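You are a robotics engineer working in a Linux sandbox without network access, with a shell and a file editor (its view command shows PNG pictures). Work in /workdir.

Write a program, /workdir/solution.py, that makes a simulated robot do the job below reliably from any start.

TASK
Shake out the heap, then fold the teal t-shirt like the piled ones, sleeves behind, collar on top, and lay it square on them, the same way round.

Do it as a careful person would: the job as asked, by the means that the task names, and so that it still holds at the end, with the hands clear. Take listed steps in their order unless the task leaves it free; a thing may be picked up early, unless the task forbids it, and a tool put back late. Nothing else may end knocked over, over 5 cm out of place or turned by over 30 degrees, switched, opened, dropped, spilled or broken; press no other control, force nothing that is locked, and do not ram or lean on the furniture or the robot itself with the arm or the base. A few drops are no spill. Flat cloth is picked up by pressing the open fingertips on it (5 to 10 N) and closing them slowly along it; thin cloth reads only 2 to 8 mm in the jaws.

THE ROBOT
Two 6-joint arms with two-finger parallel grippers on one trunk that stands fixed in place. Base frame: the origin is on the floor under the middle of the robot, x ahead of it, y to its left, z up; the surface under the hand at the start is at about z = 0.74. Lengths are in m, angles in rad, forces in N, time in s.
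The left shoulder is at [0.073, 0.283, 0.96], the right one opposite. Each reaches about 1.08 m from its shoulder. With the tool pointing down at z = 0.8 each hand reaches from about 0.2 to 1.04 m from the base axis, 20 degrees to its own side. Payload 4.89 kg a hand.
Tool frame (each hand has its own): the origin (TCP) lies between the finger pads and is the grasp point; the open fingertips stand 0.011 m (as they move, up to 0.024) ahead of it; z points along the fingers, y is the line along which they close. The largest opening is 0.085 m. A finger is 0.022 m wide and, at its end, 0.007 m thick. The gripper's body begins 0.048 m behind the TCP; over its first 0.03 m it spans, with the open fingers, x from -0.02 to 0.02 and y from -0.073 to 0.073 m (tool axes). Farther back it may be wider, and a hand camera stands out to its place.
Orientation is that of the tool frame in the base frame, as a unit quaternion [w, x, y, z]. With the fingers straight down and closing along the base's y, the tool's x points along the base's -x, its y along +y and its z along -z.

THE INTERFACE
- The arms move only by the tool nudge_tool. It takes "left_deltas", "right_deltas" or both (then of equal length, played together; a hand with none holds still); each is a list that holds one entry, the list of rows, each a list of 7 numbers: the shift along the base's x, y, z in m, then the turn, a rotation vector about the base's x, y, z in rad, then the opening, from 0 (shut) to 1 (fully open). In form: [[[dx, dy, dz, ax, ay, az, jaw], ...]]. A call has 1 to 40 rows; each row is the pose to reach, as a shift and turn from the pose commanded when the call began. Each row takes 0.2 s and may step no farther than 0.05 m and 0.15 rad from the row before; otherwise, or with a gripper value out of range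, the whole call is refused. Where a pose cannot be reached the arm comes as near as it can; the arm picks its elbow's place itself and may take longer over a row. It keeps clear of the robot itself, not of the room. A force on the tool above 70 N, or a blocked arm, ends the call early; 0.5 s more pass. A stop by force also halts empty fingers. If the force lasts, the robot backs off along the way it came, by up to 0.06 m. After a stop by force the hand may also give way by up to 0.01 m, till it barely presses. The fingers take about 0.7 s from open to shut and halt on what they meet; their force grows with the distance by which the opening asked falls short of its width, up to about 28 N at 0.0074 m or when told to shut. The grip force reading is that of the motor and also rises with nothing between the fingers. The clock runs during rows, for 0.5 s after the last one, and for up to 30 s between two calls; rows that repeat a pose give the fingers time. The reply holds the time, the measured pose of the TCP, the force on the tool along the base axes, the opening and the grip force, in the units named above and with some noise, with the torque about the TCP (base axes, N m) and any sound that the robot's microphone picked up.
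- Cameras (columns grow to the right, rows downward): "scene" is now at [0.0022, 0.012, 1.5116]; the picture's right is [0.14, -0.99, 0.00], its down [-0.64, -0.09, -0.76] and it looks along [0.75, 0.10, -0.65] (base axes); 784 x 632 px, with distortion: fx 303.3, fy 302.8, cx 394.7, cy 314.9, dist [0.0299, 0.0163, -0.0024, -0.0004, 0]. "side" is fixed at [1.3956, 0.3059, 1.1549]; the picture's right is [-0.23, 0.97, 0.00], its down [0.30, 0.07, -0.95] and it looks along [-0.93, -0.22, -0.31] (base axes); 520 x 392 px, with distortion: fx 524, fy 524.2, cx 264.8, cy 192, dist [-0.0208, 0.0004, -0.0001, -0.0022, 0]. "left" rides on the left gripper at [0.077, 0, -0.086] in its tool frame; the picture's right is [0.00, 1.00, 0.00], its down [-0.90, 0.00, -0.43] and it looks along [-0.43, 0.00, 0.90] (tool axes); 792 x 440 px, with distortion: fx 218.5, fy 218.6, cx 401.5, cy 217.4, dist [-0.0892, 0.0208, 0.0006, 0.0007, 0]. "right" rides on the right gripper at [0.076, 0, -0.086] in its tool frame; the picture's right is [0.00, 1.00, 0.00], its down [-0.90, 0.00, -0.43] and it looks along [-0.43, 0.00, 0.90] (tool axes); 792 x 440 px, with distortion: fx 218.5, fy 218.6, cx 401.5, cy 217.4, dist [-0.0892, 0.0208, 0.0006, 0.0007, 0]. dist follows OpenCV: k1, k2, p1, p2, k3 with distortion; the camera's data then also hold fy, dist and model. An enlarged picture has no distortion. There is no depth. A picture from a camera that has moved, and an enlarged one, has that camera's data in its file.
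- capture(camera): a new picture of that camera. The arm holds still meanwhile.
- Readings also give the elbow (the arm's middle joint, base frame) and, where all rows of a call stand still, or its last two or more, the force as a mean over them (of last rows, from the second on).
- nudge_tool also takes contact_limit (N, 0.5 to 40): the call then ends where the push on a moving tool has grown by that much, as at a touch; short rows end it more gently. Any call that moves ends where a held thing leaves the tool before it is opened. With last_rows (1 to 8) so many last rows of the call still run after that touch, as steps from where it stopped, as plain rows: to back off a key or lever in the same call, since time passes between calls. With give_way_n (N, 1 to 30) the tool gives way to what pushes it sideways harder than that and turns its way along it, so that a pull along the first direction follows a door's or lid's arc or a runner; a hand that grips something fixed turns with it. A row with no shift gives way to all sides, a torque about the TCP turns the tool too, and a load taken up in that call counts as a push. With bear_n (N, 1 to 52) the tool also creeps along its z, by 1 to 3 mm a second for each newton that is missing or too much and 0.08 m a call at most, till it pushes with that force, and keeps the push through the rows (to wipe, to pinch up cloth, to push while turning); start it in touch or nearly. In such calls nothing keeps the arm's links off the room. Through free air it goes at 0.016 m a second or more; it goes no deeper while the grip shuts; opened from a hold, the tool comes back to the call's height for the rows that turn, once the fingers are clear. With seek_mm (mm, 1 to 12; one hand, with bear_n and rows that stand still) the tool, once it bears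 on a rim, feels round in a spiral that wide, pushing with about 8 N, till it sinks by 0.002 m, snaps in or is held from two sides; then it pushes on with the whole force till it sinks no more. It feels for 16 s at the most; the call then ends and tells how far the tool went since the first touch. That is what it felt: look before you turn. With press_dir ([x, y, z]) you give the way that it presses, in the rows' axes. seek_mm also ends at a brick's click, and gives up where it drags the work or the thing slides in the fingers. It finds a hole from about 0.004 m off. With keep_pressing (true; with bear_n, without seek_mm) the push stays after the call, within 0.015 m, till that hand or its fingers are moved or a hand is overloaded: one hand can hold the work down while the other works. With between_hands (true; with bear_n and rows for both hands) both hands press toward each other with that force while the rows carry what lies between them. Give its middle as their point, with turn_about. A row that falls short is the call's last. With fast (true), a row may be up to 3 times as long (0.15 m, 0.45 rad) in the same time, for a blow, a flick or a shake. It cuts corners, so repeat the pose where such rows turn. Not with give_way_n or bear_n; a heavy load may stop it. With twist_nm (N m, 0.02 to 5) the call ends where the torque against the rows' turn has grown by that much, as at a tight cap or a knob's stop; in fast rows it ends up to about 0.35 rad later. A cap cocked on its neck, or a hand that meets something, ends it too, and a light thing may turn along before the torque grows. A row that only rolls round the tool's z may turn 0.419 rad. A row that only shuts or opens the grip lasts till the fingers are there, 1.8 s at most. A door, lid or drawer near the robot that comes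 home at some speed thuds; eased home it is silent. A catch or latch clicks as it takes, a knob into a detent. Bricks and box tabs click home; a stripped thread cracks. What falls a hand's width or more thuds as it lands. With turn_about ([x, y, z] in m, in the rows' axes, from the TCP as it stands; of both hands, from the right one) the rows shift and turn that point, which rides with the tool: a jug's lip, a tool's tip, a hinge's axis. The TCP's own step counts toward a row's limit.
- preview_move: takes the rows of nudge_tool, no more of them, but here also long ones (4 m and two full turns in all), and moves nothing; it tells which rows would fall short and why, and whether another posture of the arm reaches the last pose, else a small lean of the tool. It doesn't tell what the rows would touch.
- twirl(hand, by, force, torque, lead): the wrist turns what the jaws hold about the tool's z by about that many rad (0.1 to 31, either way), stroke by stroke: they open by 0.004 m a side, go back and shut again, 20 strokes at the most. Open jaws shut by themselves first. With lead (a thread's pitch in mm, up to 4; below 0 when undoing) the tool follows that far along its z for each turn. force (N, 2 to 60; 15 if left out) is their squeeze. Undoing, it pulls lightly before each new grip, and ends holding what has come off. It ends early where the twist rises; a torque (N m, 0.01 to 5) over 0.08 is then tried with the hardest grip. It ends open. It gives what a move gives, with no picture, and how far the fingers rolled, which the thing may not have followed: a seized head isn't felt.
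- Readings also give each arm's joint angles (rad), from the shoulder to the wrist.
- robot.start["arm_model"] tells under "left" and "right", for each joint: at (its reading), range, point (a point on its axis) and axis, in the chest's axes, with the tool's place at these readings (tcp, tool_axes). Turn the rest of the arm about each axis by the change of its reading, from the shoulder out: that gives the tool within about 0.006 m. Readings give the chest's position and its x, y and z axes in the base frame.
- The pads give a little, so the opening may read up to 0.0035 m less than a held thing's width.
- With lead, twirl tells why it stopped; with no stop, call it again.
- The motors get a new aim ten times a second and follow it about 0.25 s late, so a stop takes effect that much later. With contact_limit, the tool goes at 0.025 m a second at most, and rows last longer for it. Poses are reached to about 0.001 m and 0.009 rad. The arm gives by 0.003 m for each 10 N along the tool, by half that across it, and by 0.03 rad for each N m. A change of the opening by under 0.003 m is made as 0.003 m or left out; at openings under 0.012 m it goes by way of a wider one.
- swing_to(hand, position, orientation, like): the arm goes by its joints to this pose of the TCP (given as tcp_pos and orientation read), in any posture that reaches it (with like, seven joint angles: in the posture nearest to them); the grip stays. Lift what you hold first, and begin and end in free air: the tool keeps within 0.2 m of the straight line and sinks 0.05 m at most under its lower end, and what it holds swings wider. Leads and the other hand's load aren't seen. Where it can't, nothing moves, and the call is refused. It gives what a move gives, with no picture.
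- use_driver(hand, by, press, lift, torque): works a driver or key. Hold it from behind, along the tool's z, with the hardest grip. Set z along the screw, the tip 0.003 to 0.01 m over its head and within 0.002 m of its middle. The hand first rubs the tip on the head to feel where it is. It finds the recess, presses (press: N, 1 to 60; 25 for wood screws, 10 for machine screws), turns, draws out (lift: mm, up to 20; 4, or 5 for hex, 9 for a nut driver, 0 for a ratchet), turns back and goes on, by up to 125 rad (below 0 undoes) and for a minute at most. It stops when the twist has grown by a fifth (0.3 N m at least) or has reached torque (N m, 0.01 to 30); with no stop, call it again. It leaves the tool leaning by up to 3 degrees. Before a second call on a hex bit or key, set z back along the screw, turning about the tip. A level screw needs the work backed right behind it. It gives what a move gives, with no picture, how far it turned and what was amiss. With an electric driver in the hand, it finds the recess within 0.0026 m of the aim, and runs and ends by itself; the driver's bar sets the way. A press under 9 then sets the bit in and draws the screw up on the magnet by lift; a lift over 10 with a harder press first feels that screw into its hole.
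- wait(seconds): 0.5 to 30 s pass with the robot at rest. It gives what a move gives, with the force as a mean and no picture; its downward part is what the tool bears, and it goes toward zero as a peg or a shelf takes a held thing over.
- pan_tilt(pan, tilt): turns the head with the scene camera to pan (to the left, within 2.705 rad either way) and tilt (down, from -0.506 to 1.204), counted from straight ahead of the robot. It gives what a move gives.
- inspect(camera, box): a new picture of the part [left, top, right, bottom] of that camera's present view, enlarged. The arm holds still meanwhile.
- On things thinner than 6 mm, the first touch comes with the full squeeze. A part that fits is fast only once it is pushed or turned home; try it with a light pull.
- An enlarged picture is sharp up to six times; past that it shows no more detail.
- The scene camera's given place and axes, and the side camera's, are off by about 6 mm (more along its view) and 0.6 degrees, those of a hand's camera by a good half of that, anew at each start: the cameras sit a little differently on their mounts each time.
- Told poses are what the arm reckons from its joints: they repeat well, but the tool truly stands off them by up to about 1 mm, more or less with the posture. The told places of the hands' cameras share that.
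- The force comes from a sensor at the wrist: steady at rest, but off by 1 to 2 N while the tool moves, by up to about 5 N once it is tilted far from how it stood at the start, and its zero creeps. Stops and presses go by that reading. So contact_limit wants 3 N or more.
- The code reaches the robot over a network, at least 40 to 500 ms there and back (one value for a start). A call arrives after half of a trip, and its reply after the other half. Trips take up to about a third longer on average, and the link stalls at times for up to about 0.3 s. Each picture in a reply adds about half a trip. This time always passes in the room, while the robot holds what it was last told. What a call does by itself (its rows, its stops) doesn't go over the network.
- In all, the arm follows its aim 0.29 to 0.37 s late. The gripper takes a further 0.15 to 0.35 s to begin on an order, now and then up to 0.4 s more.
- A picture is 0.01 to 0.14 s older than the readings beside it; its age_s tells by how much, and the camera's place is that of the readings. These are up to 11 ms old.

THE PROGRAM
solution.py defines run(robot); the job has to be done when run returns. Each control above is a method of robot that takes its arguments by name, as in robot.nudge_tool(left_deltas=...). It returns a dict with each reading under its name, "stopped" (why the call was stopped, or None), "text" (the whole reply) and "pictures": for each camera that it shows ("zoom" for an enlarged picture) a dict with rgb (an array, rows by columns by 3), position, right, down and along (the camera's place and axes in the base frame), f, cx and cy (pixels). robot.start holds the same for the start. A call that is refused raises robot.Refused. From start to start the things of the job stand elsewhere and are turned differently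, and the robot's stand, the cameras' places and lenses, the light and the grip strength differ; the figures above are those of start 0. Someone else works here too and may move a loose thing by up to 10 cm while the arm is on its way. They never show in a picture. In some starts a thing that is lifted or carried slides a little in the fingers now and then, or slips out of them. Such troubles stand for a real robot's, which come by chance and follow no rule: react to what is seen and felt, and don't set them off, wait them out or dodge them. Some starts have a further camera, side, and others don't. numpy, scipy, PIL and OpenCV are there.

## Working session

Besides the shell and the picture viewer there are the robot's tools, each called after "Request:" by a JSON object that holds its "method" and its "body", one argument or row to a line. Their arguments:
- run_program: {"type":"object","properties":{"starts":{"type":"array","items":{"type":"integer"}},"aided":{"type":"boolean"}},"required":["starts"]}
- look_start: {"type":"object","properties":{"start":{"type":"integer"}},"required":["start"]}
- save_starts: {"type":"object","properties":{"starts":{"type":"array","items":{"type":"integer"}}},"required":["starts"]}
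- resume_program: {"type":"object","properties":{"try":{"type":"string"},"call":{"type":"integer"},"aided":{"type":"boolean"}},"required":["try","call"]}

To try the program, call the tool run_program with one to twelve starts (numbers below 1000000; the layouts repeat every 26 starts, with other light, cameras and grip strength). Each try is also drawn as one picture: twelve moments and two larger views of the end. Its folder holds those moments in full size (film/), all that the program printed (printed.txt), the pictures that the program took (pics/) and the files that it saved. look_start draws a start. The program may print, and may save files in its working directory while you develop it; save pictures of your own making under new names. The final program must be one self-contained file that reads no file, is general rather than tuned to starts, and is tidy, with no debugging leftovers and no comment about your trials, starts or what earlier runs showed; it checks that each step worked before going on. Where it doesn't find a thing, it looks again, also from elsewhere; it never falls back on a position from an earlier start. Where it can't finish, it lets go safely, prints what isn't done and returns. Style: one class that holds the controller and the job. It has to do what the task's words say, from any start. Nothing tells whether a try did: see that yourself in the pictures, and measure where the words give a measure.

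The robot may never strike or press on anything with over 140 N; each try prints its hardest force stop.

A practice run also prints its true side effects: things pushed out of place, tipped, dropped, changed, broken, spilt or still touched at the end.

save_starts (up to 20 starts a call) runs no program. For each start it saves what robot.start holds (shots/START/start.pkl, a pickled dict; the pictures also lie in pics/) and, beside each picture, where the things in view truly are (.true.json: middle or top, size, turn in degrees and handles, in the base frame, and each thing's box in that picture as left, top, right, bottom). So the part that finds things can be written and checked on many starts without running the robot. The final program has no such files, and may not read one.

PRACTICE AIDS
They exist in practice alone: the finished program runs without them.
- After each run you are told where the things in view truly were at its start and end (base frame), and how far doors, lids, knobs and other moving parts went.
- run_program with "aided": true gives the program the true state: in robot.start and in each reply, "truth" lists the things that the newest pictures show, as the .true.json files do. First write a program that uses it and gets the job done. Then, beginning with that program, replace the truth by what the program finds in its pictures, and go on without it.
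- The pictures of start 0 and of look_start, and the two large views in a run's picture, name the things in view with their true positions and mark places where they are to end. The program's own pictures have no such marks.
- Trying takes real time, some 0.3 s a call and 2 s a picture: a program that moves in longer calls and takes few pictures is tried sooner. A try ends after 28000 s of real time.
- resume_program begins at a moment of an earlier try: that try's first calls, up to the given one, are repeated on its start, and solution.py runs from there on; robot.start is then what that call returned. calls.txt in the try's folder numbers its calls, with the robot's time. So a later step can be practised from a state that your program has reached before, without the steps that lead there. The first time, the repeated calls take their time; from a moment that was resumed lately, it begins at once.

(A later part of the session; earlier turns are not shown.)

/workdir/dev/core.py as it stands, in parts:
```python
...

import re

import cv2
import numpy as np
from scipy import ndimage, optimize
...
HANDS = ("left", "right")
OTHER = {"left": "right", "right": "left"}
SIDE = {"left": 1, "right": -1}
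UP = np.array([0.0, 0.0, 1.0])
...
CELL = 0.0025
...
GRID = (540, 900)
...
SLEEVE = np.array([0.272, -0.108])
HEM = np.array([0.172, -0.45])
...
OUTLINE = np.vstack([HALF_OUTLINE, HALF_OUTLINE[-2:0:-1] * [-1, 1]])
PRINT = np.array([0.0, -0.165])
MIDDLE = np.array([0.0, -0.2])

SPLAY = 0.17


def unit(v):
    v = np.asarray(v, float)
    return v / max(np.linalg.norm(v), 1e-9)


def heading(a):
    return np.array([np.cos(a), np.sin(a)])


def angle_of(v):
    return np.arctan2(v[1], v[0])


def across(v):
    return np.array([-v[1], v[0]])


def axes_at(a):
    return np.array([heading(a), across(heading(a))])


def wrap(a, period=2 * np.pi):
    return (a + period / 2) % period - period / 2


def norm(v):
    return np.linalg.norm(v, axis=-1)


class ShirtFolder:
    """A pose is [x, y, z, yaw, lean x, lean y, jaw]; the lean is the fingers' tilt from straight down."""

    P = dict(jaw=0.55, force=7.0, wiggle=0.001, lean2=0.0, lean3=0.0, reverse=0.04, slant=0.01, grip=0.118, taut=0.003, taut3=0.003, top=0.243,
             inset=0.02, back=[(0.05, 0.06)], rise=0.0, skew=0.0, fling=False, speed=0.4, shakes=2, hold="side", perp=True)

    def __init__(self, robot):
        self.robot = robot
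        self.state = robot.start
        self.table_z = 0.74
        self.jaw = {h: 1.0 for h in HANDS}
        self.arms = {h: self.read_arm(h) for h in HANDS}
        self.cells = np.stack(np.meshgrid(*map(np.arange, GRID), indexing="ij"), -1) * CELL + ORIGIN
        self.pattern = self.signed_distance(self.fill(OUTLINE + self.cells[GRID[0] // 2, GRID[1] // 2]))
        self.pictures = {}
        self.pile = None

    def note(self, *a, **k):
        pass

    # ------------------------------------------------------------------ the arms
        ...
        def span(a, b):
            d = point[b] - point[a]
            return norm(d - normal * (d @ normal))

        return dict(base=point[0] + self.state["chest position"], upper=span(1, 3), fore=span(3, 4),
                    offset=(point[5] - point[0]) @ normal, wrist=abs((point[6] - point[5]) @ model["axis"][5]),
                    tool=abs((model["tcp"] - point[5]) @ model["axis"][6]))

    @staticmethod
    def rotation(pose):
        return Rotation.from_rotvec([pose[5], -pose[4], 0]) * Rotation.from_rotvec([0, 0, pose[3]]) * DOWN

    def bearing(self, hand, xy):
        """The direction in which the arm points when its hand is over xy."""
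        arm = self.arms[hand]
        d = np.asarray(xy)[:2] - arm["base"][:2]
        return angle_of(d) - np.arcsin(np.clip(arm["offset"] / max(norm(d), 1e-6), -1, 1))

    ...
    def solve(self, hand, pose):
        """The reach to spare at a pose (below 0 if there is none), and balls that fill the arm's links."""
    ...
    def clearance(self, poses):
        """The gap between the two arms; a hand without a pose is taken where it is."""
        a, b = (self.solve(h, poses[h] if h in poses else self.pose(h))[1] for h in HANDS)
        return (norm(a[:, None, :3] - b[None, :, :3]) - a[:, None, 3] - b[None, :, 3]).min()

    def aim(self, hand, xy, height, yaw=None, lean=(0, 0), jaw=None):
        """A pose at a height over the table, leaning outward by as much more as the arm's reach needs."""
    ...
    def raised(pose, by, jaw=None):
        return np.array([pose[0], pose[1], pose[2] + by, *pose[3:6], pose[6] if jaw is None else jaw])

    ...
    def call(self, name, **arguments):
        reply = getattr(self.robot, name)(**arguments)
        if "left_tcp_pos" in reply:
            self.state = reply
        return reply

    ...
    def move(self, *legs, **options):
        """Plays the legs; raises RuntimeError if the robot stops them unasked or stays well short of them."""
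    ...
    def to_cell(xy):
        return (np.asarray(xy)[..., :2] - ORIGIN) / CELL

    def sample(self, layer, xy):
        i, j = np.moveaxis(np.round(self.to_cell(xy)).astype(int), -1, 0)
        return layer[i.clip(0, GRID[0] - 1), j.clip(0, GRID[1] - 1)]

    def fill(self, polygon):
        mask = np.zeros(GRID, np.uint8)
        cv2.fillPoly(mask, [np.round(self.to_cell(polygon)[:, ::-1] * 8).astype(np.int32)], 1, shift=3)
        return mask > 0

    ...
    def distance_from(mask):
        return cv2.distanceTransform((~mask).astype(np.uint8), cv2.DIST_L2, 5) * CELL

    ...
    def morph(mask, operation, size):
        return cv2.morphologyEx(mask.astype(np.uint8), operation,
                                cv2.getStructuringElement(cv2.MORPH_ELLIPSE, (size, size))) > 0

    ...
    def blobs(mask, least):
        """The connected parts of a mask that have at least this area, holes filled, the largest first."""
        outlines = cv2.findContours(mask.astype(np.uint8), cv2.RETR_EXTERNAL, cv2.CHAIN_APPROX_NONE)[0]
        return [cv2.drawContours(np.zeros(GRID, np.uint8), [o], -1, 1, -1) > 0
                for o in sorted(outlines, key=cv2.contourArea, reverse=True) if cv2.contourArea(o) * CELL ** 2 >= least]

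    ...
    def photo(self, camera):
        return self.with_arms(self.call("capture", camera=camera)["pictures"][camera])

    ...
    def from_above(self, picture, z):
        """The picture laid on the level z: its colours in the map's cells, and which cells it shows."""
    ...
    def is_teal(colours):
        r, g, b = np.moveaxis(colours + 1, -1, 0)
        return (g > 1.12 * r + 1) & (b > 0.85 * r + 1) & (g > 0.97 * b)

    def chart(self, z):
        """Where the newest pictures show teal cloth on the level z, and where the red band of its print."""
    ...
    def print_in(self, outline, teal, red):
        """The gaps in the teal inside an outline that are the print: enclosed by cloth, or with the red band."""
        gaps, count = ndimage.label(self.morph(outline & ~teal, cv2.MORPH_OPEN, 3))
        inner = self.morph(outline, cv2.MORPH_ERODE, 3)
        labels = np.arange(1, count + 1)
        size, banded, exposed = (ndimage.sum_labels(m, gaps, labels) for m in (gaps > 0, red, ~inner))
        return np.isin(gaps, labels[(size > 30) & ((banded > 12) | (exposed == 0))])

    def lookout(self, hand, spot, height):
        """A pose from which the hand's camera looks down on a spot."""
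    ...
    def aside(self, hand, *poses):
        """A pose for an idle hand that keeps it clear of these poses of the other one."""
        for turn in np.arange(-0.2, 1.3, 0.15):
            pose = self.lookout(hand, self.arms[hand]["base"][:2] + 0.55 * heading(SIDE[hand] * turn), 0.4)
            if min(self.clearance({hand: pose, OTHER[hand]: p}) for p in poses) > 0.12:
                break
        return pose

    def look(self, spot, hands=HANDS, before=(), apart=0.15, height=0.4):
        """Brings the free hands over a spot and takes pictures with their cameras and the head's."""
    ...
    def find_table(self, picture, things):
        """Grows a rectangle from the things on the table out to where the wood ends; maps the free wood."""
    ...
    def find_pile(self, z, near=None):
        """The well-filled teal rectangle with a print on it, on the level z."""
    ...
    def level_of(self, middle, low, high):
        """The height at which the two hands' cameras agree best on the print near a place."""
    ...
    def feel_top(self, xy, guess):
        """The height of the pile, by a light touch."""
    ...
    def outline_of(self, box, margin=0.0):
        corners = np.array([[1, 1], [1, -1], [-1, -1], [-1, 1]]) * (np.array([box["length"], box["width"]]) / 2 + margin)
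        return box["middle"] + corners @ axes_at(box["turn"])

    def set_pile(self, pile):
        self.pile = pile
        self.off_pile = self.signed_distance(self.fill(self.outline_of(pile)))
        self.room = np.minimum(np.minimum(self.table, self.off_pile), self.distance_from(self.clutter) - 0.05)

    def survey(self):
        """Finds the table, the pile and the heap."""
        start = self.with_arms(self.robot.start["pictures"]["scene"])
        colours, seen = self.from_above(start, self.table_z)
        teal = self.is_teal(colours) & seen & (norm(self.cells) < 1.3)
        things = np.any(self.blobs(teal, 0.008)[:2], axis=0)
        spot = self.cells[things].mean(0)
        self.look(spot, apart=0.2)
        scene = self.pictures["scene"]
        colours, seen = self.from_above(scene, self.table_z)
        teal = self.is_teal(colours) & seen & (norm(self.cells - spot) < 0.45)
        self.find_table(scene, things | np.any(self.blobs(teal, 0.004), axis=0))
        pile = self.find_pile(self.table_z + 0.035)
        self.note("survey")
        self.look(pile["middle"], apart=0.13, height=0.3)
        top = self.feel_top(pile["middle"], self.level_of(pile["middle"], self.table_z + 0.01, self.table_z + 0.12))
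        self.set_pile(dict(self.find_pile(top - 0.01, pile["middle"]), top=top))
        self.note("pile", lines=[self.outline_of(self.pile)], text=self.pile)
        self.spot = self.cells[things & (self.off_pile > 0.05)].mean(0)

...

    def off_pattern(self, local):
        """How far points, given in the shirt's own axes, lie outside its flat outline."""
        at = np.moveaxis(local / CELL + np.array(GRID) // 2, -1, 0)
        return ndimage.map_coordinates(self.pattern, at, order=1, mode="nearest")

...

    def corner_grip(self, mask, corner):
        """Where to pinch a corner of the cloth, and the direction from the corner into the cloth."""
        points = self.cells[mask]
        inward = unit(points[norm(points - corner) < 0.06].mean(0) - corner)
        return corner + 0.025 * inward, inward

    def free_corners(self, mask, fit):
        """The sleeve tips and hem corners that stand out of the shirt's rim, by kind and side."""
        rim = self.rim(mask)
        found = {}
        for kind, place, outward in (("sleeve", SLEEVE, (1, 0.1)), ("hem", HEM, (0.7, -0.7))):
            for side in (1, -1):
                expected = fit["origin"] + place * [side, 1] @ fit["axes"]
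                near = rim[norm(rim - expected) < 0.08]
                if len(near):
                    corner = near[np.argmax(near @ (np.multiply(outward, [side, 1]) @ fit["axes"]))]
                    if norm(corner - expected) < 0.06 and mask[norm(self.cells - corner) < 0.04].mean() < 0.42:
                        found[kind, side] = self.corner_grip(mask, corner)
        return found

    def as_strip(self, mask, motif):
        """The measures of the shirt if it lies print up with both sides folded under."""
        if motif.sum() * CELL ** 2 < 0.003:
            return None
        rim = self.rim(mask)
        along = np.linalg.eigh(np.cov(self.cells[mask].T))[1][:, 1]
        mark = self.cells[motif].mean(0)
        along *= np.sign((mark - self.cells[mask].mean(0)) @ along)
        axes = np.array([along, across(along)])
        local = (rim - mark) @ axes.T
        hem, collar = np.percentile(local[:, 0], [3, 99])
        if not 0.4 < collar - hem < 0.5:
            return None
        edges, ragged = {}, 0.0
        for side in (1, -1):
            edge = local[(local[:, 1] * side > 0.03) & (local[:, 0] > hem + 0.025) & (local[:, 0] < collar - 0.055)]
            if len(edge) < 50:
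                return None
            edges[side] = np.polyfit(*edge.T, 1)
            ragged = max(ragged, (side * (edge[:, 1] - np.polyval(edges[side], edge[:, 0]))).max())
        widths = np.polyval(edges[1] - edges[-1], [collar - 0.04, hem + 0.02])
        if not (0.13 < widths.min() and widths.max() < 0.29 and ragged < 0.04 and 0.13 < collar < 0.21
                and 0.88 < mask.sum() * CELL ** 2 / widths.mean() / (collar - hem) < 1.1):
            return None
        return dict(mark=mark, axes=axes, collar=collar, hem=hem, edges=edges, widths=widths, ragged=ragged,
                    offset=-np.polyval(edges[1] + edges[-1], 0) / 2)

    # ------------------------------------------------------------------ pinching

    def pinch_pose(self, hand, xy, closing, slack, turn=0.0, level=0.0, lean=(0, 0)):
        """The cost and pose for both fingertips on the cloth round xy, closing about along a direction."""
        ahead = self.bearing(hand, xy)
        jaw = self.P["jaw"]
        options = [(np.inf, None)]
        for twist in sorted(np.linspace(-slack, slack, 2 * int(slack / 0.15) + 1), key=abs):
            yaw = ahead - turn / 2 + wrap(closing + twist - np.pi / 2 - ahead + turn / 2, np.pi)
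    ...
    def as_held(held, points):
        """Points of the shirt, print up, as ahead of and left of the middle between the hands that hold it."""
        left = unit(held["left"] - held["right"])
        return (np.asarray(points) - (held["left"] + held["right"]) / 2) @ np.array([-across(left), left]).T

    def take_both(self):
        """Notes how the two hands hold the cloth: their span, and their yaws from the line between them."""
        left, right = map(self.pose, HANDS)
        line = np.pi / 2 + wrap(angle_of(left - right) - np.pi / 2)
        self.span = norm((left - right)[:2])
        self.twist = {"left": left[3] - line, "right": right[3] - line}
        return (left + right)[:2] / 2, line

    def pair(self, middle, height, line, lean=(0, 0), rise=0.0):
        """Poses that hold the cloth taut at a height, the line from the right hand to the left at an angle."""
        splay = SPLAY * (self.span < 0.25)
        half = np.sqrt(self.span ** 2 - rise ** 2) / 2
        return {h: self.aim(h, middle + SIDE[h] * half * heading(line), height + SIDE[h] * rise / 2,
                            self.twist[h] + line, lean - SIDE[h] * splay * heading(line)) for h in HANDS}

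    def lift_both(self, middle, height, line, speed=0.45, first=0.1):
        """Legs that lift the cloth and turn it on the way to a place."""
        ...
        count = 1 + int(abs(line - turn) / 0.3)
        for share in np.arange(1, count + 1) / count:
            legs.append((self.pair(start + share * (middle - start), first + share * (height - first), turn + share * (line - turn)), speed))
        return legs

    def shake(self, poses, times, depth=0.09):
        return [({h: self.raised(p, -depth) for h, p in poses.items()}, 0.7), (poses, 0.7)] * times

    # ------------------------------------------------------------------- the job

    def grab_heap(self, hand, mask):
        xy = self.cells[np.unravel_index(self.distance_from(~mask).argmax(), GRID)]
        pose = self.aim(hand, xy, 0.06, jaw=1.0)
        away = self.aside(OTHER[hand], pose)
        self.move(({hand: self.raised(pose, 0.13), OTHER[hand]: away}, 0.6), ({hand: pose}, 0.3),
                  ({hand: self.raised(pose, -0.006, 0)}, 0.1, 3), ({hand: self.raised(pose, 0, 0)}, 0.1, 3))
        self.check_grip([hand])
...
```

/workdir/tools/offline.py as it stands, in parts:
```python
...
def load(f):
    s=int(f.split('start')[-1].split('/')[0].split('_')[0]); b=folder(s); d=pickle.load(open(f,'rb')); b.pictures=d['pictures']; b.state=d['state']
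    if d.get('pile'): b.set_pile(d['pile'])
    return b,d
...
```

```bash
cd /workdir; cp dev/core.py dev/core_006.py; python - <<'E'
src=open('dev/core.py').read()
head=src[:src.index('    def measure_pile') if '    def measure_pile' in src else src.index('    def survey(self):')]
mid=src[src.index('    def off_pattern(self, local):'):src.index('    def corner_grip(self, mask, corner):')]
head=head.replace('''import re

import cv2''','''import re
from contextlib import suppress

import cv2''')
head=head.replace('''SPLAY = 0.17
''','''SPLAY = 0.17  # how far two hands that work close together lean apart
CORNER_JAW = 0.35  # narrow enough to pinch up only the top layer
FOLD_JAW = 0.6  # wide enough to pinch up all layers
TILT = 0.12  # how much higher the sleeve is held than the hem, as an angle
FLING = 0.0
HALF_STRIP = 0.096  # from the middle of the shirt to its side folds
BULGE = 0.007  # how far a fold rolls out beyond the line where it was pinched
FAR = -0.009
REVERSE = 0.04
SLANT = 0.01
TOP_HALF = 0.238  # from the collar to the fold across the shirt
TIME_ALLOWED = 600.0
''')
a=head.index('    P = dict(');b=head.index('    def __init__')
head=head[:a]+head[b:]
head=head.replace('''        self.pile = None

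    def note(self, *a, **k):
        pass
''','''        self.troubles = (RuntimeError, robot.Refused)
        self.chance = np.random.default_rng(0)
        self.pile = None
        self.grabs = 0
        self.opened = 0.0
        self.spreads = 0
        self.refolds = 0
        self.strips = 0
        self.held_side = 0
        self.far_error = 0.0
''')
tail='''    def measure_pile(self, near, top=None):
        """Looks closely at the pile; feels for its height if that is not known."""
        for apart in (0.13, 0.2, 0.28):
            self.look(near, apart=apart, height=0.17 + apart)
            top = top or self.feel_top(near, self.level_of(near, self.table_z + 0.01, self.table_z + 0.12))
            pile = self.find_pile(top - 0.01, near)
            if pile:
                return self.set_pile(dict(pile, top=top))
        raise RuntimeError("the pile is not in sight")

    def track_pile(self):
        """Follows the pile if the newest pictures show that it was moved."""
        pile = self.find_pile(self.pile["top"] - 0.01, self.pile["middle"])
        if pile and norm(pile["middle"] - self.pile["middle"]) > 0.03:
            self.set_pile(dict(self.pile, middle=pile["middle"], turn=pile["turn"]))

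    def teal_things(self, picture, near, within):
        colours, seen = self.from_above(picture, self.table_z)
        teal = self.is_teal(colours) & seen & (norm(self.cells - near) < within)
        return np.any([np.zeros(GRID, bool), *self.blobs(teal, 0.006)[:2]], axis=0)

    def survey(self):
        """Finds the table, the pile and the heap, turning the head and looking again if need be."""
        for pan in (None, 0.0, -0.6, 0.6):
            if pan is not None:
                self.call("pan_tilt", pan=pan, tilt=0.8)
            things = self.teal_things(self.photo("scene"), (0, 0), 1.3)
            if not things.any():
                continue
            self.spot = self.cells[things].mean(0)
            self.look(self.spot, apart=0.2 if pan is None else 0.12 + 0.3 * abs(pan))
            things |= self.teal_things(self.pictures["scene"], self.spot, 0.45)
            pile = self.find_pile(self.table_z + 0.035)
            if pile:
                self.find_table(self.pictures["scene"], things)
                self.measure_pile(pile["middle"])
                heap = things & (self.off_pile > 0.05)
                if heap.any():
                    self.spot = self.cells[heap].mean(0)
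                return
        raise RuntimeError("the pile is not in sight")

    # ----------------------------------------------------------------- the shirt

    def find_shirt(self):
        """The shirt on the table and its print, from the newest pictures."""
        teal, red = self.chart(self.table_z + 0.004)
        teal &= (self.table > 0.004) & (self.off_pile > 0.015) & ~self.clutter
        parts = self.blobs(self.morph(teal, cv2.MORPH_CLOSE, 25), 0.006)
        if not parts:
            return None
        motif = self.print_in(parts[0], teal, red)
        mask = self.blobs(self.morph(parts[0] & teal | motif, cv2.MORPH_CLOSE, 5), 0)[0]
        self.spot = self.cells[mask].mean(0)
        return mask, motif & mask

    def locate(self):
        """Looks for the shirt where it should be, then over the rest of the table."""
        for spot in (self.spot, *(0.65 * heading(a) for a in (0.0, 0.6, -0.6))):
            self.look(spot)
            self.track_pile()
            shirt = self.find_shirt()
            if shirt and norm(self.spot - spot) > 0.15:
                self.look(self.spot)
                shirt = self.find_shirt()
            if shirt:
                return shirt
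        return None

'''+mid+'''    def corner_grip(self, mask, corner):
        """Where to pinch a corner of the cloth, and the direction in which to close the fingers."""
        points = self.cells[mask]
        inward = unit(points[norm(points - corner) < 0.06].mean(0) - corner)
        return corner + 0.022 * inward, angle_of(inward) + np.pi / 2

    def cloth_share(self, mask, xy, radius):
        i, j = np.round(self.to_cell(xy)).astype(int)
        window = np.s_[max(i - 25, 0):i + 26, max(j - 25, 0):j + 26]
        return mask[window][norm(self.cells[window] - xy) < radius].mean()

    def free_corners(self, mask, fit):
        """The sleeve tips and hem corners that stand out of the rim, with how well their edges match the flat shirt."""
        rim = self.rim(mask)
        pattern = self.rim(self.fill(fit["origin"] + OUTLINE @ fit["axes"]))
        found = {}
        for kind, place, outward in (("sleeve", SLEEVE, (1, 0.1)), ("hem", HEM, (0.7, -0.7))):
            for side in (1, -1):
                expected = fit["origin"] + place * [side, 1] @ fit["axes"]
                near = rim[norm(rim - expected) < 0.08]
                if len(near):
                    corner = near[np.argmax(near @ (np.multiply(outward, [side, 1]) @ fit["axes"]))]
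                    if norm(corner - expected) < 0.06 and self.cloth_share(mask, corner, 0.04) < 0.42:
                        edges = pattern[norm(pattern - expected) < 0.1] + corner - expected
                        found[kind, side] = corner, (norm(edges[:, None] - rim).min(1) < 0.012).mean()
        return found

'''+src[src.index('    def as_strip(self'):src.index('    # ------------------------------------------------------------------ pinching')]+'''    def on_pile(self, strip):
        """How far the shirt's middle lies off the pile's, and how far cloth juts over the pile's four edges."""
        pile, axes = self.pile, axes_at(self.pile["turn"])
        self.look(pile["middle"], apart=0.13, height=0.33)
        level = self.level_of(pile["middle"], pile["top"] - 0.02, pile["top"] + 0.07)
        teal, red = self.chart(level)
        motif = self.print_in(self.fill(self.outline_of(pile, 0.01)) & (self.distance_from(teal) < 0.04)
                              & self.fill(cv2.convexHull(self.cells[teal & (self.off_pile < 0.05)].astype(np.float32))[:, 0]), teal, red)
        stack = [b for b in self.blobs(self.morph(self.chart(pile["top"] + 0.01)[0], cv2.MORPH_OPEN, 5), 0.01) if (b & (self.off_pile < 0)).any()]
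        if not stack or level < pile["top"] + 0.006 or motif.sum() * CELL ** 2 < 0.004:
            return None
        local = (self.rim(stack[0]) - pile["middle"]) @ axes.T
        shift = (self.cells[motif].mean(0) - pile["middle"]) @ axes.T + [strip["collar"] - TOP_HALF / 2, -strip["offset"]]
        return shift, np.array([local.max(0), -local.min(0)]) - np.array([pile["length"], pile["width"]]) / 2

    # ------------------------------------------------------------------ pinching

    def pinch_pose(self, hand, xy, closing, jaw, slack, level=0.0, turn=0.0, lean=(0, 0)):
        """The cost and pose for both fingertips on the cloth round xy, closing about along a direction."""
        ahead = self.bearing(hand, xy)
        options = [(np.inf, None)]
        for twist in sorted(np.linspace(-slack, slack, 2 * int(slack / 0.15) + 1), key=abs):
            yaw = ahead - turn / 2 + wrap(closing + twist - np.pi / 2 - ahead + turn / 2, np.pi)
            fingers = xy + np.outer([-0.03, 0, 0.03], across(heading(yaw)))
            if level < 0.02 and self.sample(self.off_pile, fingers).min() < 0.025:
                continue
            outward = heading(yaw) * np.sign(np.cos(yaw - ahead))
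            for tilt in np.arange(outward @ lean, min(0.56, options[-1][0] - 0.3 * abs(twist)), 0.05):
                height = level + (0.024 - 0.013 * jaw ** 2.4) * np.cos(tilt) + 0.011 * abs(np.sin(tilt))
                pose = np.array([*(xy - outward * 0.012 * tilt), self.table_z + height, yaw, *(outward * tilt), jaw])
                if min(self.solve(hand, self.raised(pose, by))[0] for by in (0, 0.07)) > 0:
                    options.append((0.3 * abs(twist) + tilt, pose))
                    break
        return options[-1]

    def pinch(self, poses, before=()):
        """Presses the open fingertips on the cloth and closes them slowly along it."""
        def at(height):
            return {h: self.raised(p, height) for h, p in poses.items()}

        self.move(*before, (at(0.08), 0.6, 2), (at(0.02), 0.3), (at(0.003), 0.1))
        here = {h: self.pose(h) for h in poses}
        rows = int(2 + 7 * max(p[6] for p in poses.values()))
        legs = [(here, 0.1, 2)]
        for k in range(1, rows + 3):
            sway, share = 0.001 * (k % 2), max(0, 1 - k / rows)
            legs.append(({h: np.r_[p[:2] + sway * heading(p[3]), p[2:6], p[6] * share] for h, p in here.items()}, 0.1))
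        self.move(*legs, bear_n=7.0)
        self.check_grip(poses)

    def holds(self, hand):
        return self.jaw[hand] < 0.01 and self.state[hand + "_grip_width"] > 0.001

    def check_grip(self, hands):
        for hand in hands:
            if not self.holds(hand):
                raise RuntimeError(f"the {hand} hand holds no cloth")

    def release(self, poses, jaw):
        """Legs that open the hands and draw them back along the fingers and up."""
        opened = {h: self.raised(p, 0.004 + 0.04 * jaw * np.sin(norm(p[4:6])), jaw) for h, p in poses.items()}
        back = {h: p - np.r_[0.05 * self.rotation(p).apply(UP), 0, 0, 0, 0] for h, p in opened.items()}
        return [(opened, 0.1, 2), ({h: self.raised(p, 0.002) for h, p in opened.items()}, 0.1, 2), (back, 0.25),
                ({h: self.raised(p, 0.07) for h, p in back.items()}, 0.5)]

    def put_down(self, legs, jaw, spot):
        """Plays legs that end with the cloth lying round a spot, checks that it came along, and lets go."""
        self.move(*legs)
        self.check_grip(legs[-1][0])
        self.spot = spot
        self.move(*self.release(legs[-1][0], jaw))

    def let_go(self):
        """Lowers what the hands hold, opens them and takes them out of the way, as far as each of these goes."""
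        for hand in HANDS:
            pose = self.pose(hand)
            with suppress(*self.troubles):
                if self.holds(hand) and pose[2] > self.table_z + 0.12:
                    self.move(({hand: self.aim(hand, pose[:2], 0.11, pose[3])}, 0.3))
        for hand in HANDS:
            pose = self.pose(hand)
            with suppress(*self.troubles):
                self.move(({hand: self.raised(pose, 0.004, 0.7)}, 0.1, 4),
                          ({hand: self.aim(hand, pose[:2], max(0.2, pose[2] - self.table_z), pose[3], jaw=0.7)}, 0.3))
        for hand in HANDS:
            home = self.lookout(hand, self.arms[hand]["base"][:2] + [0.5, 0], 0.35)
            with suppress(*self.troubles):
                self.call("swing_to", hand=hand, position=home[:3].tolist(),
                          orientation=np.roll(self.rotation(home).as_quat(), 1).tolist(),
                          like=list(self.robot.start[hand + "_joint angles"]))

    # ------------------------------------------------------------------ carrying

    def site(self, cloth, reaches, favoured=0.0):
        """The place and direction that leave most room for the cloth and most reach for the hands.

        The cloth's outline and the hands' points are given ahead and to the left of that place. A hand's
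        points come with the reach allowed; the first is where it comes down.
        """
        cloth = np.asarray(cloth)
        cloth = np.vstack([cloth, (cloth + np.roll(cloth, 1, 0)) / 2, (cloth + cloth.mean(0)) / 2, cloth.mean(0)])
        places = self.cells[60:400:8, 80:820:8].reshape(-1, 1, 2)
        best = (-np.inf,)
        for turn in np.radians(np.arange(-60, 61, 10)):
            room, reach = [self.sample(self.room, places + cloth @ axes_at(turn))], []
            for hand, points in reaches.items():
                points = np.asarray(points)
                spots = places + points[:, :2] @ axes_at(turn)
                radius = norm(spots - self.arms[hand]["base"][:2])
                room.append(2 * (self.sample(self.off_pile, spots[:, :1]) - 0.05))
                reach += [points[:, 2] - radius, radius - 0.33, spots[..., 0] - 0.3]
            margins = np.hstack(room + reach)
            score = (margins.min(1).clip(None, 0.05) + np.hstack(room).min(1).clip(None, 0.01)
                     + 0.2 * margins.clip(None, 0.15).mean(1) - 0.015 * abs(turn - favoured))
            best = max(best, (score.max(), places[score.argmax(), 0], turn), key=lambda b: b[0])
        return best[1:]

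    def plan_hold(self, grips, jaw, slack=0.0, level=0.0, line=None):
        """The ways for both hands to pinch two grips (place, closing direction, point of the shirt), with their costs."""
        options = []
        for order in (grips, grips[::-1]):
            grip = dict(zip(HANDS, order))
            between = grip["left"][0] - grip["right"][0]
            held = {h: np.asarray(grip[h][2]) for h in HANDS}
            start = wrap(angle_of(between) - np.pi / 2)
            end = wrap(line(held) - np.pi / 2) if line else 0.0
            splay = SPLAY * (norm(between) < 0.25) * unit(between)
            found = {h: self.pinch_pose(h, *grip[h][:2], jaw, slack, level, end - start, -SIDE[h] * splay) for h in HANDS}
            cost = sum(f[0] for f in found.values()) + abs(start) + abs(end) + 0.7 * (self.as_held(held, MIDDLE)[0] < 0)
            poses = {h: f[1] for h, f in found.items()}
            if np.isfinite(cost) and max(abs(start), abs(end)) < 1.9 and self.clearance(poses) > 0.01:
                options.append((cost, poses, held))
        return options

    @staticmethod
    def cheapest(options):
        return min(options, key=lambda o: o[0])[1:] if options else None

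'''+src[src.index('    @staticmethod\n    def as_held'):src.index('    # ------------------------------------------------------------------- the job')]+'''    # --------------------------------------------------------------- shaking out

    def grab_heap(self, mask):
        """Takes a fold from the top of the heap; each new attempt reaches deeper."""
        xy = self.cells[np.unravel_index(self.distance_from(~mask).argmax(), GRID)]
        hand = min(HANDS, key=lambda h: max(norm(xy - self.arms[h]["base"][:2]), 0.95))
        pose = self.aim(hand, xy, 0.06 - 0.015 * self.grabs, jaw=1.0)
        self.grabs += 1
        self.move(({hand: self.raised(pose, 0.13), OTHER[hand]: self.aside(OTHER[hand], pose)}, 0.6), ({hand: pose}, 0.3),
                  ({hand: self.raised(pose, -0.006, 0)}, 0.1, 3), ({hand: self.raised(pose, 0, 0)}, 0.1, 3))
        self.check_grip([hand])
        return hand

    def pinch_corner(self, mask, fit, corners):
        """Pinches a corner to unfold the shirt from; by choice a clean one of the hem."""
        rim = self.rim(mask)[::4]
        shares = np.array([self.cloth_share(mask, p, 0.05) for p in rim])
        tips = shares == ndimage.minimum_filter1d(shares, 13, mode="wrap")
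        places = [(p, 4 + 10 * abs(share - 0.25), None) for p, share in zip(rim[tips], shares[tips])]
        places += [(p, 4 * (1 - clean) + 1.5 * (kind == "sleeve"), "left" if (side > 0) == fit["front"] else "right")
                   for (kind, side), (p, clean) in corners.items()]
        options = []
        for corner, doubt, suited in places:
            for hand in HANDS:
                cost, pose = self.pinch_pose(hand, *self.corner_grip(mask, corner), CORNER_JAW, 1.5)
                if pose is not None:
                    options.append((cost + doubt + 0.5 * (hand != suited) + self.chance.random(), hand, pose))
        if not options:
            return self.pinch_middle(self.spot, 0.0)
        hand, pose = self.cheapest(options)
        self.pinch({hand: pose}, [({OTHER[hand]: self.aside(OTHER[hand], pose)}, 0.6)])
        return hand

    def pinch_middle(self, xy, level):
        options = [(*self.pinch_pose(hand, xy, 0.0, CORNER_JAW, 1.5, level), hand) for hand in HANDS]
        pose, hand = self.cheapest(options)
        if pose is None:
            raise RuntimeError("the shirt is out of reach")
        self.pinch({hand: pose}, [({OTHER[hand]: self.aside(OTHER[hand], pose)}, 0.6)])
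        return hand

    def draw_out(self, hand, length):
        """Shakes the shirt from one hand and draws it out along the table; the other hand pinches its far end.

        Tells whether the two grips are far enough apart to be opposite corners; if not, the first hand lets go.
        """
        other, sign = OTHER[hand], SIDE[hand]
        place, turn = self.site([(-0.08, 0), (0.08, 0), (0.1, -sign * length), (-0.1, -sign * length)],
                                {hand: [(0, 0, 0.95), (0, -sign * (length + 0.04), 0.97)],
                                 other: [(0, -sign * t, 0.9) for t in (length, 0.4, 0.25)]})
        back = -sign * across(heading(turn))
        pose = self.pose(hand)
        lifted = self.aim(hand, pose[:2], max(pose[2] - self.table_z, 0.12 + 0.25 * (self.sample(self.off_pile, pose) < 0)), pose[3])
        top = self.aim(hand, place + back * (length + 0.04), length + 0.05)
        self.move(({hand: lifted, other: self.aside(other, pose, top)}, 0.5), ({hand: top}, 0.5),
                  *self.shake({hand: top}, 2), ({}, 0.5),
                  ({hand: self.aim(hand, place + back * 0.13, 0.11)}, 0.45), ({hand: self.aim(hand, place, 0.04)}, 0.3))
        self.check_grip([hand])
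        self.look(place + back * (length - 0.1), [other], apart=0.0)
        shirt = self.find_shirt()
        if not shirt:
            raise RuntimeError("the shirt is not in sight")
        points = self.cells[shirt[0]]
        xy, closing = self.corner_grip(shirt[0], points[np.argmax(norm(points - place))])
        pose = self.pinch_pose(other, xy, closing, CORNER_JAW, 1.5)[1]
        if pose is None:
            raise RuntimeError("the shirt's end is out of reach")
        opposite = norm(xy - place) > 0.45
        leave = self.release({hand: self.pose(hand)}, 1.0) + [({hand: self.aside(hand, pose)}, 0.6)]
        self.pinch({other: pose}, [] if opposite else leave)
        return opposite

    def open_diagonal(self):
        """Shakes the shirt by two opposite corners and lays it down, its free sleeve toward the robot."""
        self.take_both()
        half = self.span / 2
        place, turn = self.site([(0, half), (-0.2, 0.17), (-0.33, 0.13), (-0.33, -0.13), (-0.2, -0.17), (0, -half)],
                                {h: [(0, SIDE[h] * half, 0.97), (-0.3, SIDE[h] * half, 0.97), (-0.3, -SIDE[h] * 0.13, 0.93)]
                                 for h in HANDS})
        ahead, line = heading(turn), turn + np.pi / 2
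        legs = self.lift_both(place - 0.36 * ahead, 0.42, line)
        self.span += 0.012
        top = self.pair(place - 0.36 * ahead, 0.45, line)
        self.put_down([*legs, (top, 0.3), *self.shake(top, 3), ({}, 0.5), (self.pair(place - 0.1 * ahead, 0.1, line), 0.4),
                       (self.pair(place, 0.035, line), 0.25)], 0.6, place - 0.14 * ahead)

    def unfold(self, hand, length=0.55):
        """Passes the shirt from hand to hand by its far end until they hold opposite corners, and lays it open."""
        self.grabs, self.spreads, self.refolds = 3, 0, 0
        for _ in range(4):
            if self.draw_out(hand, length):
                return self.open_diagonal()
            hand, length = OTHER[hand], 0.55
        self.move(*self.release({hand: self.pose(hand)}, 0.7))

    def plan_spread(self, mask, fit, corners):
        """Pinches on the sleeve tip and the hem corner of one side."""
        options = []
        for side in (1, -1):
            shoulder = fit["origin"] + [side * 0.12, -0.05] @ fit["axes"]
            if ("sleeve", side) in corners and ("hem", side) in corners and self.sample(mask, shoulder):
                places, cleans = zip(corners["sleeve", side], corners["hem", side])
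                mirror = [side if fit["front"] else -side, 1]
                grips = [(*self.corner_grip(mask, place), point * mirror)
                         for place, point in zip(places, (SLEEVE - [0.02, 0.008], HEM + [-0.016, 0.016]))]
                options += [(cost - 2 * sum(cleans), *plan) for cost, *plan in self.plan_hold(grips, CORNER_JAW, 0.6)]
        return self.cheapest(options)

    def spread(self, poses, held):
        """Shakes the shirt by one side and lays it out flat, print up."""
        self.spreads += 1
        self.pinch(poses)
        self.take_both()
        half, way = self.span / 2, np.sign(self.as_held(held, MIDDLE)[0])
        sleeve_hand = max(HANDS, key=lambda h: held[h][1])
        skew, rise = way * SIDE[sleeve_hand] * TILT, SIDE[sleeve_hand] * self.span * np.sin(TILT)

        def laid(points):
            return self.as_held(held, points) @ axes_at(skew)

        depth = (way * laid(OUTLINE)[:, 0]).max()
        fold_line = np.sign(held["left"][0]) * HALF_STRIP
        place, turn = self.site(laid(OUTLINE), {h: [(*laid(held[h]), 0.95), (way * 0.36, SIDE[h] * half, 1.0),
                                                    (*laid((fold_line, -0.035 if h == sleeve_hand else -0.435)), 0.89)]
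                                                for h in HANDS})
        ahead, line = way * heading(turn), turn + np.pi / 2
        far = max(d for d in np.arange(0.1, depth, 0.02) if d < 0.11 or (place + d * ahead)[0] > 0.38 and all(
            0.3 < norm(place + d * ahead + SIDE[h] * half * heading(line) - self.arms[h]["base"][:2]) < 0.99 for h in HANDS))
        start = place + (far - FLING) * ahead
        legs = self.lift_both(start, depth + 0.03, line)
        self.span += 0.005
        top = self.pair(start, depth + 0.07, line, rise)
        speed = 0.74 if FLING else 0.4
        self.put_down([*legs, (top, 0.3), *self.shake(top, 2), ({}, 0.5, 1 if FLING else 3),
                       (self.pair(place + far * ahead, depth + 0.03, line, rise), speed),
                       (self.pair(place + 0.1 * ahead, 0.12, line, rise), speed),
                       (self.pair(place, 0.035, line + skew), 0.3)], 0.6, place + 0.2 * ahead)

    # ------------------------------------------------------------------- folding

    def plan_side_fold(self, mask, fit, corners):
        """Pinches on the fold line of one side, at the shoulder and at the hem."""
        options = []
        steps = np.arange(0, 0.13, 0.001)
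        for side in (1, -1):
            grips = []
            for inside, outward in ((-0.08, 1), (-0.38, -1)):
                line = np.c_[np.full(len(steps), side * (HALF_STRIP - BULGE)), inside + outward * steps]
                edge = np.argmin(self.sample(mask, fit["origin"] + line @ fit["axes"]))
                if 45 < edge < 95:
                    grips.append((fit["origin"] + line[edge - 16] @ fit["axes"], angle_of(fit["axes"][0]), line[edge - 16]))
            if len(grips) == 2 and ("hem", side) in corners and ("sleeve", side) in corners:
                clean = corners["hem", side][1] + corners["sleeve", side][1]
                options += [(cost - 3 * clean, *plan) for cost, *plan in self.plan_hold(grips, FOLD_JAW)]
        return self.cheapest(options)

    def plan_refold(self, strip):
        """Pinches on both ends of a side fold that lies right, to fold the other side anew."""
        options = []
        for side in (1, -1):
            ends = np.array([strip["collar"] - 0.04, strip["hem"] + 0.02])
            edge = np.polyval(strip["edges"][side], ends)
            error = np.abs(side * edge - HALF_STRIP).max()
            if error < 0.016 and strip["ragged"][side] < 0.015:
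                grips = [(strip["mark"] + (a, b - side * 0.012) @ strip["axes"], angle_of(strip["axes"][1]),
                          (-side * (abs(b) - BULGE), a + PRINT[1])) for a, b in zip(ends, edge)]
                options += [(cost + 200 * error, *plan) for cost, *plan in self.plan_hold(grips, FOLD_JAW, level=0.003)]
        return self.cheapest(options)

    def fold_sides(self, poses, held):
        """Lifts the shirt by one side's fold line and lays it down over its other side."""
        self.pinch(poses)
        self.take_both()
        grip = (held["left"][0] + held["right"][0]) / 2
        half, width = self.span / 2, abs(grip) + HALF_STRIP + FAR - self.far_error
        way, self.held_side = np.sign(self.as_held(held, MIDDLE)[0]), -np.sign(grip)
        collar_hand = max(HANDS, key=lambda h: held[h][1])
        far, end = way * (width + REVERSE), half + 0.04
        place, turn = self.site([(-way * 0.02, end), (far, end), (far, -end), (-way * 0.02, -end)],
                                {h: [(0, SIDE[h] * half, 0.9), (far, SIDE[h] * half, 0.98),
                                     (way * width / 2 + (-0.085 if h == collar_hand else 0.085), 0, 0.87)] for h in HANDS},
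                                favoured=-SIDE[collar_hand] * 0.5)
        ahead, line = way * heading(turn), turn + np.pi / 2
        slanted = line - way * SIDE[collar_hand] * SLANT / self.span
        height = abs(grip) + SLEEVE[0] + 0.04
        legs = self.lift_both(place + REVERSE * ahead, height, slanted)
        self.span += 0.003
        top = self.pair(place + REVERSE * ahead, height, slanted)
        arc = [(self.pair(place + a * abs(far) * ahead, z * width + 0.02 * (1 - z), line), 0.18)
               for a, z in ((0.52, 0.76), (0.24, 0.47), (0.08, 0.21))]
        self.put_down([*legs, (top, 0.3), *self.shake(top, 1, 0.04), ({}, 0.5, 4),
                       (self.pair(place + abs(far) * ahead, width, slanted), 0.18), ({}, 0.1), *arc,
                       (self.pair(place, 0.032, line), 0.12)], 0.35, place + width / 2 * ahead)

    def is_neat(self, strip):
        """Whether both side folds are straight and where they belong; later strips are judged more mildly."""
        allowed = 0.014 + 0.002 * self.strips
        return (np.abs(strip["widths"] - 2 * HALF_STRIP).max() < allowed + 0.004
                and abs(strip["offset"]) < allowed and max(strip["ragged"].values()) < allowed)

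    @staticmethod
    def line_on(target, held):
        return target["turn"] + np.sign(held["right"][0] - held["left"][0]) * np.pi / 2

    def plan_half_fold(self, strip, target, level, inset=0.0):
        """Pinches on both side folds, where the shirt is to be folded across."""
        along = strip["collar"] - TOP_HALF + inset
        facing = angle_of(strip["axes"][0] + strip["axes"][1] * (strip["edges"][1][0] + strip["edges"][-1][0]) / 2)
        grips = [(strip["mark"] + (along, np.polyval(strip["edges"][s], along) - s * 0.02) @ strip["axes"],
                  facing, (-s * 0.08, MIDDLE[1])) for s in (1, -1)]
        return self.cheapest(self.plan_hold(grips, FOLD_JAW, level=level, line=lambda held: self.line_on(target, held)))

    def lay_on(self, target, poses, held):
        """Lifts the shirt by its middle, so that it hangs in half, and lays it down collar first."""
        self.pinch(poses)
        collar, level = heading(target["turn"]), target["top"] - self.table_z
        line = np.pi / 2 + wrap(self.line_on(target, held) - np.pi / 2)
        fold = target["middle"] - collar * (TOP_HALF / 2 - 0.031)
        above = fold + collar * TOP_HALF, level + TOP_HALF + 0.06, line
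        legs = self.lift_both(*above, 0.35, TOP_HALF + 0.11)
        self.span += 0.008
        self.put_down([*legs, (self.pair(*above), 0.2, 4), (self.pair(fold + collar * (TOP_HALF - 0.015), level + TOP_HALF, line), 0.15),
                       (self.pair(fold + collar * 0.04, level + 0.06, line), 0.18), (self.pair(fold, level + 0.034, line), 0.12)],
                      0.35, target["middle"])

    def moved(self, strip, target, shift):
        """The strip's measures for the shirt folded in half and lying on a target, off its middle by a shift."""
        axes = axes_at(target["turn"])
        half = np.polyval(strip["edges"][1] - strip["edges"][-1], strip["collar"] - TOP_HALF) / 2
        return dict(strip, axes=axes, mark=target["middle"] + (shift - [strip["collar"] - TOP_HALF / 2, 0]) @ axes,
                    edges={s: np.array([0, s * half]) for s in (1, -1)})

    def stack(self, strip, plan):
        """Folds the strip in half onto the pile and checks how it lies; takes it off again if it cannot be put right."""
        level = self.pile["top"] - self.table_z
        for _ in range(3):
            self.lay_on(self.pile, *plan)
            lie = self.on_pile(strip)
            if lie is None:
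                break
            shift, jut = lie
            if np.abs(shift).max() < 0.022 and jut.max() < 0.026:
                return True
            plan = self.plan_half_fold(self.moved(strip, self.pile, shift), self.pile, level + 0.012, 0.02)
            if not plan or (jut - np.array([shift, -shift]).clip(0)).max() > 0.02:
                break
        self.unfold(self.pinch_middle(self.pile["middle"], level + 0.012))
        return False

    # ------------------------------------------------------------------- the job

    def step(self):
        """Looks at the shirt and does what it needs next; tells whether the job is done."""
        shirt = self.locate()
        if not shirt:
            self.unfold(self.pinch_middle(self.pile["middle"], self.pile["top"] - self.table_z + 0.005))
            return False
        mask, motif = shirt
        if self.grabs < 3:
            self.unfold(self.grab_heap(mask), 0.4)
            return False
        strip = self.held_side and self.as_strip(mask, motif)
        if strip:
            if self.is_neat(strip):
                self.measure_pile(self.pile["middle"], self.pile["top"])
                plan = self.plan_half_fold(strip, self.pile, 0.004)
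                if plan:
                    return self.stack(strip, plan)
            self.strips += 1
            far = -self.held_side * np.polyval(strip["edges"][-self.held_side], -0.06)
            self.far_error += 0.7 * np.clip(far - HALF_STRIP, -0.02, 0.02)
            plan = self.refolds < 2 and self.plan_refold(strip)
            if plan:
                self.refolds += 1
                self.fold_sides(*plan)
                return False
        fit = self.fit(mask, motif)
        known = fit["explained"] > 0.48 and fit["outside"] < 0.12 and not strip
        corners = self.free_corners(mask, fit) if known else {}
        self.opened = max(self.opened, fit["open"] * known)
        flat = fit["front"] and fit["open"] > 0.75 and self.opened > (0.85 if self.spreads < 2 else 0.8)
        fold = flat and self.plan_side_fold(mask, fit, corners)
        spread = self.spreads < 3 and self.plan_spread(mask, fit, corners)
        if fold:
            self.fold_sides(*fold)
        elif spread:
            self.spread(*spread)
        else:
            self.unfold(self.pinch_corner(mask, fit, corners))
        return False

    def recover(self):
        """Goes on with a hand that still carries the shirt; else lets go."""
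        for hand in HANDS:
            if self.holds(hand) and self.pose(hand)[2] > self.table_z + 0.15:
                with suppress(*self.troubles):
                    self.move(({OTHER[hand]: self.raised(self.pose(OTHER[hand]), 0.004, 0.7)}, 0.1, 4))
                    return self.unfold(hand)
                break
        self.let_go()

    def run(self):
        setbacks, trouble = 0, "the time is up"
        while self.state["clock"] < TIME_ALLOWED and setbacks < 8:
            try:
                if self.pile is None:
                    self.survey()
                if self.step():
                    print("The t-shirt is shaken out, folded and lies on the pile.")
                    return
                setbacks = 0
            except self.troubles as error:
                setbacks, trouble = setbacks + 1, error
                self.recover()
        self.let_go()
        print(f"Not done: the t-shirt does not lie folded on the pile ({trouble if setbacks else 'the time is up'}).")


def run(robot):
    ShirtFolder(robot).run()
'''
s=head+tail
s=s.replace('''        edges, ragged = {}, 0.0
''','''        edges, ragged = {}, {}
''').replace('''            ragged = max(ragged, (side * (edge[:, 1] - np.polyval(edges[side], edge[:, 0]))).max())''','''            ragged[side] = np.abs(edge[:, 1] - np.polyval(edges[side], edge[:, 0])).max()''').replace("and ragged < 0.04 and","and max(ragged.values()) < 0.05 and")
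s=s.replace('''    def pair(self, middle, height, line, lean=(0, 0), rise=0.0):''','''    def pair(self, middle, height, line, rise=0.0):''').replace("self.twist[h] + line, lean - SIDE[h] * splay * heading(line))","self.twist[h] + line, -SIDE[h] * splay * heading(line))")
open('dev/core.py','w').write(s)
E
python -c "
import sys; sys.path.insert(0,'dev'); import core, pickle
s=pickle.load(open('shots/0/start.pkl','rb')); print([k for k in s])"; wc -l dev/core.py
```

```text
['stopped', 'text', 'clock', 'left_tcp_pos', 'left_orientation', 'left_contact_force', 'left_torque', 'left_grip_width', 'left_gripper_force', 'left_joint angles', 'left_elbow', 'right_tcp_pos', 'right_orientation', 'right_contact_force', 'right_torque', 'right_grip_width', 'right_gripper_force', 'right_joint angles', 'right_elbow', 'chest position', 'chest axes', 'head pan, tilt', 'pictures', 'arm_model']
1132 dev/core.py
```

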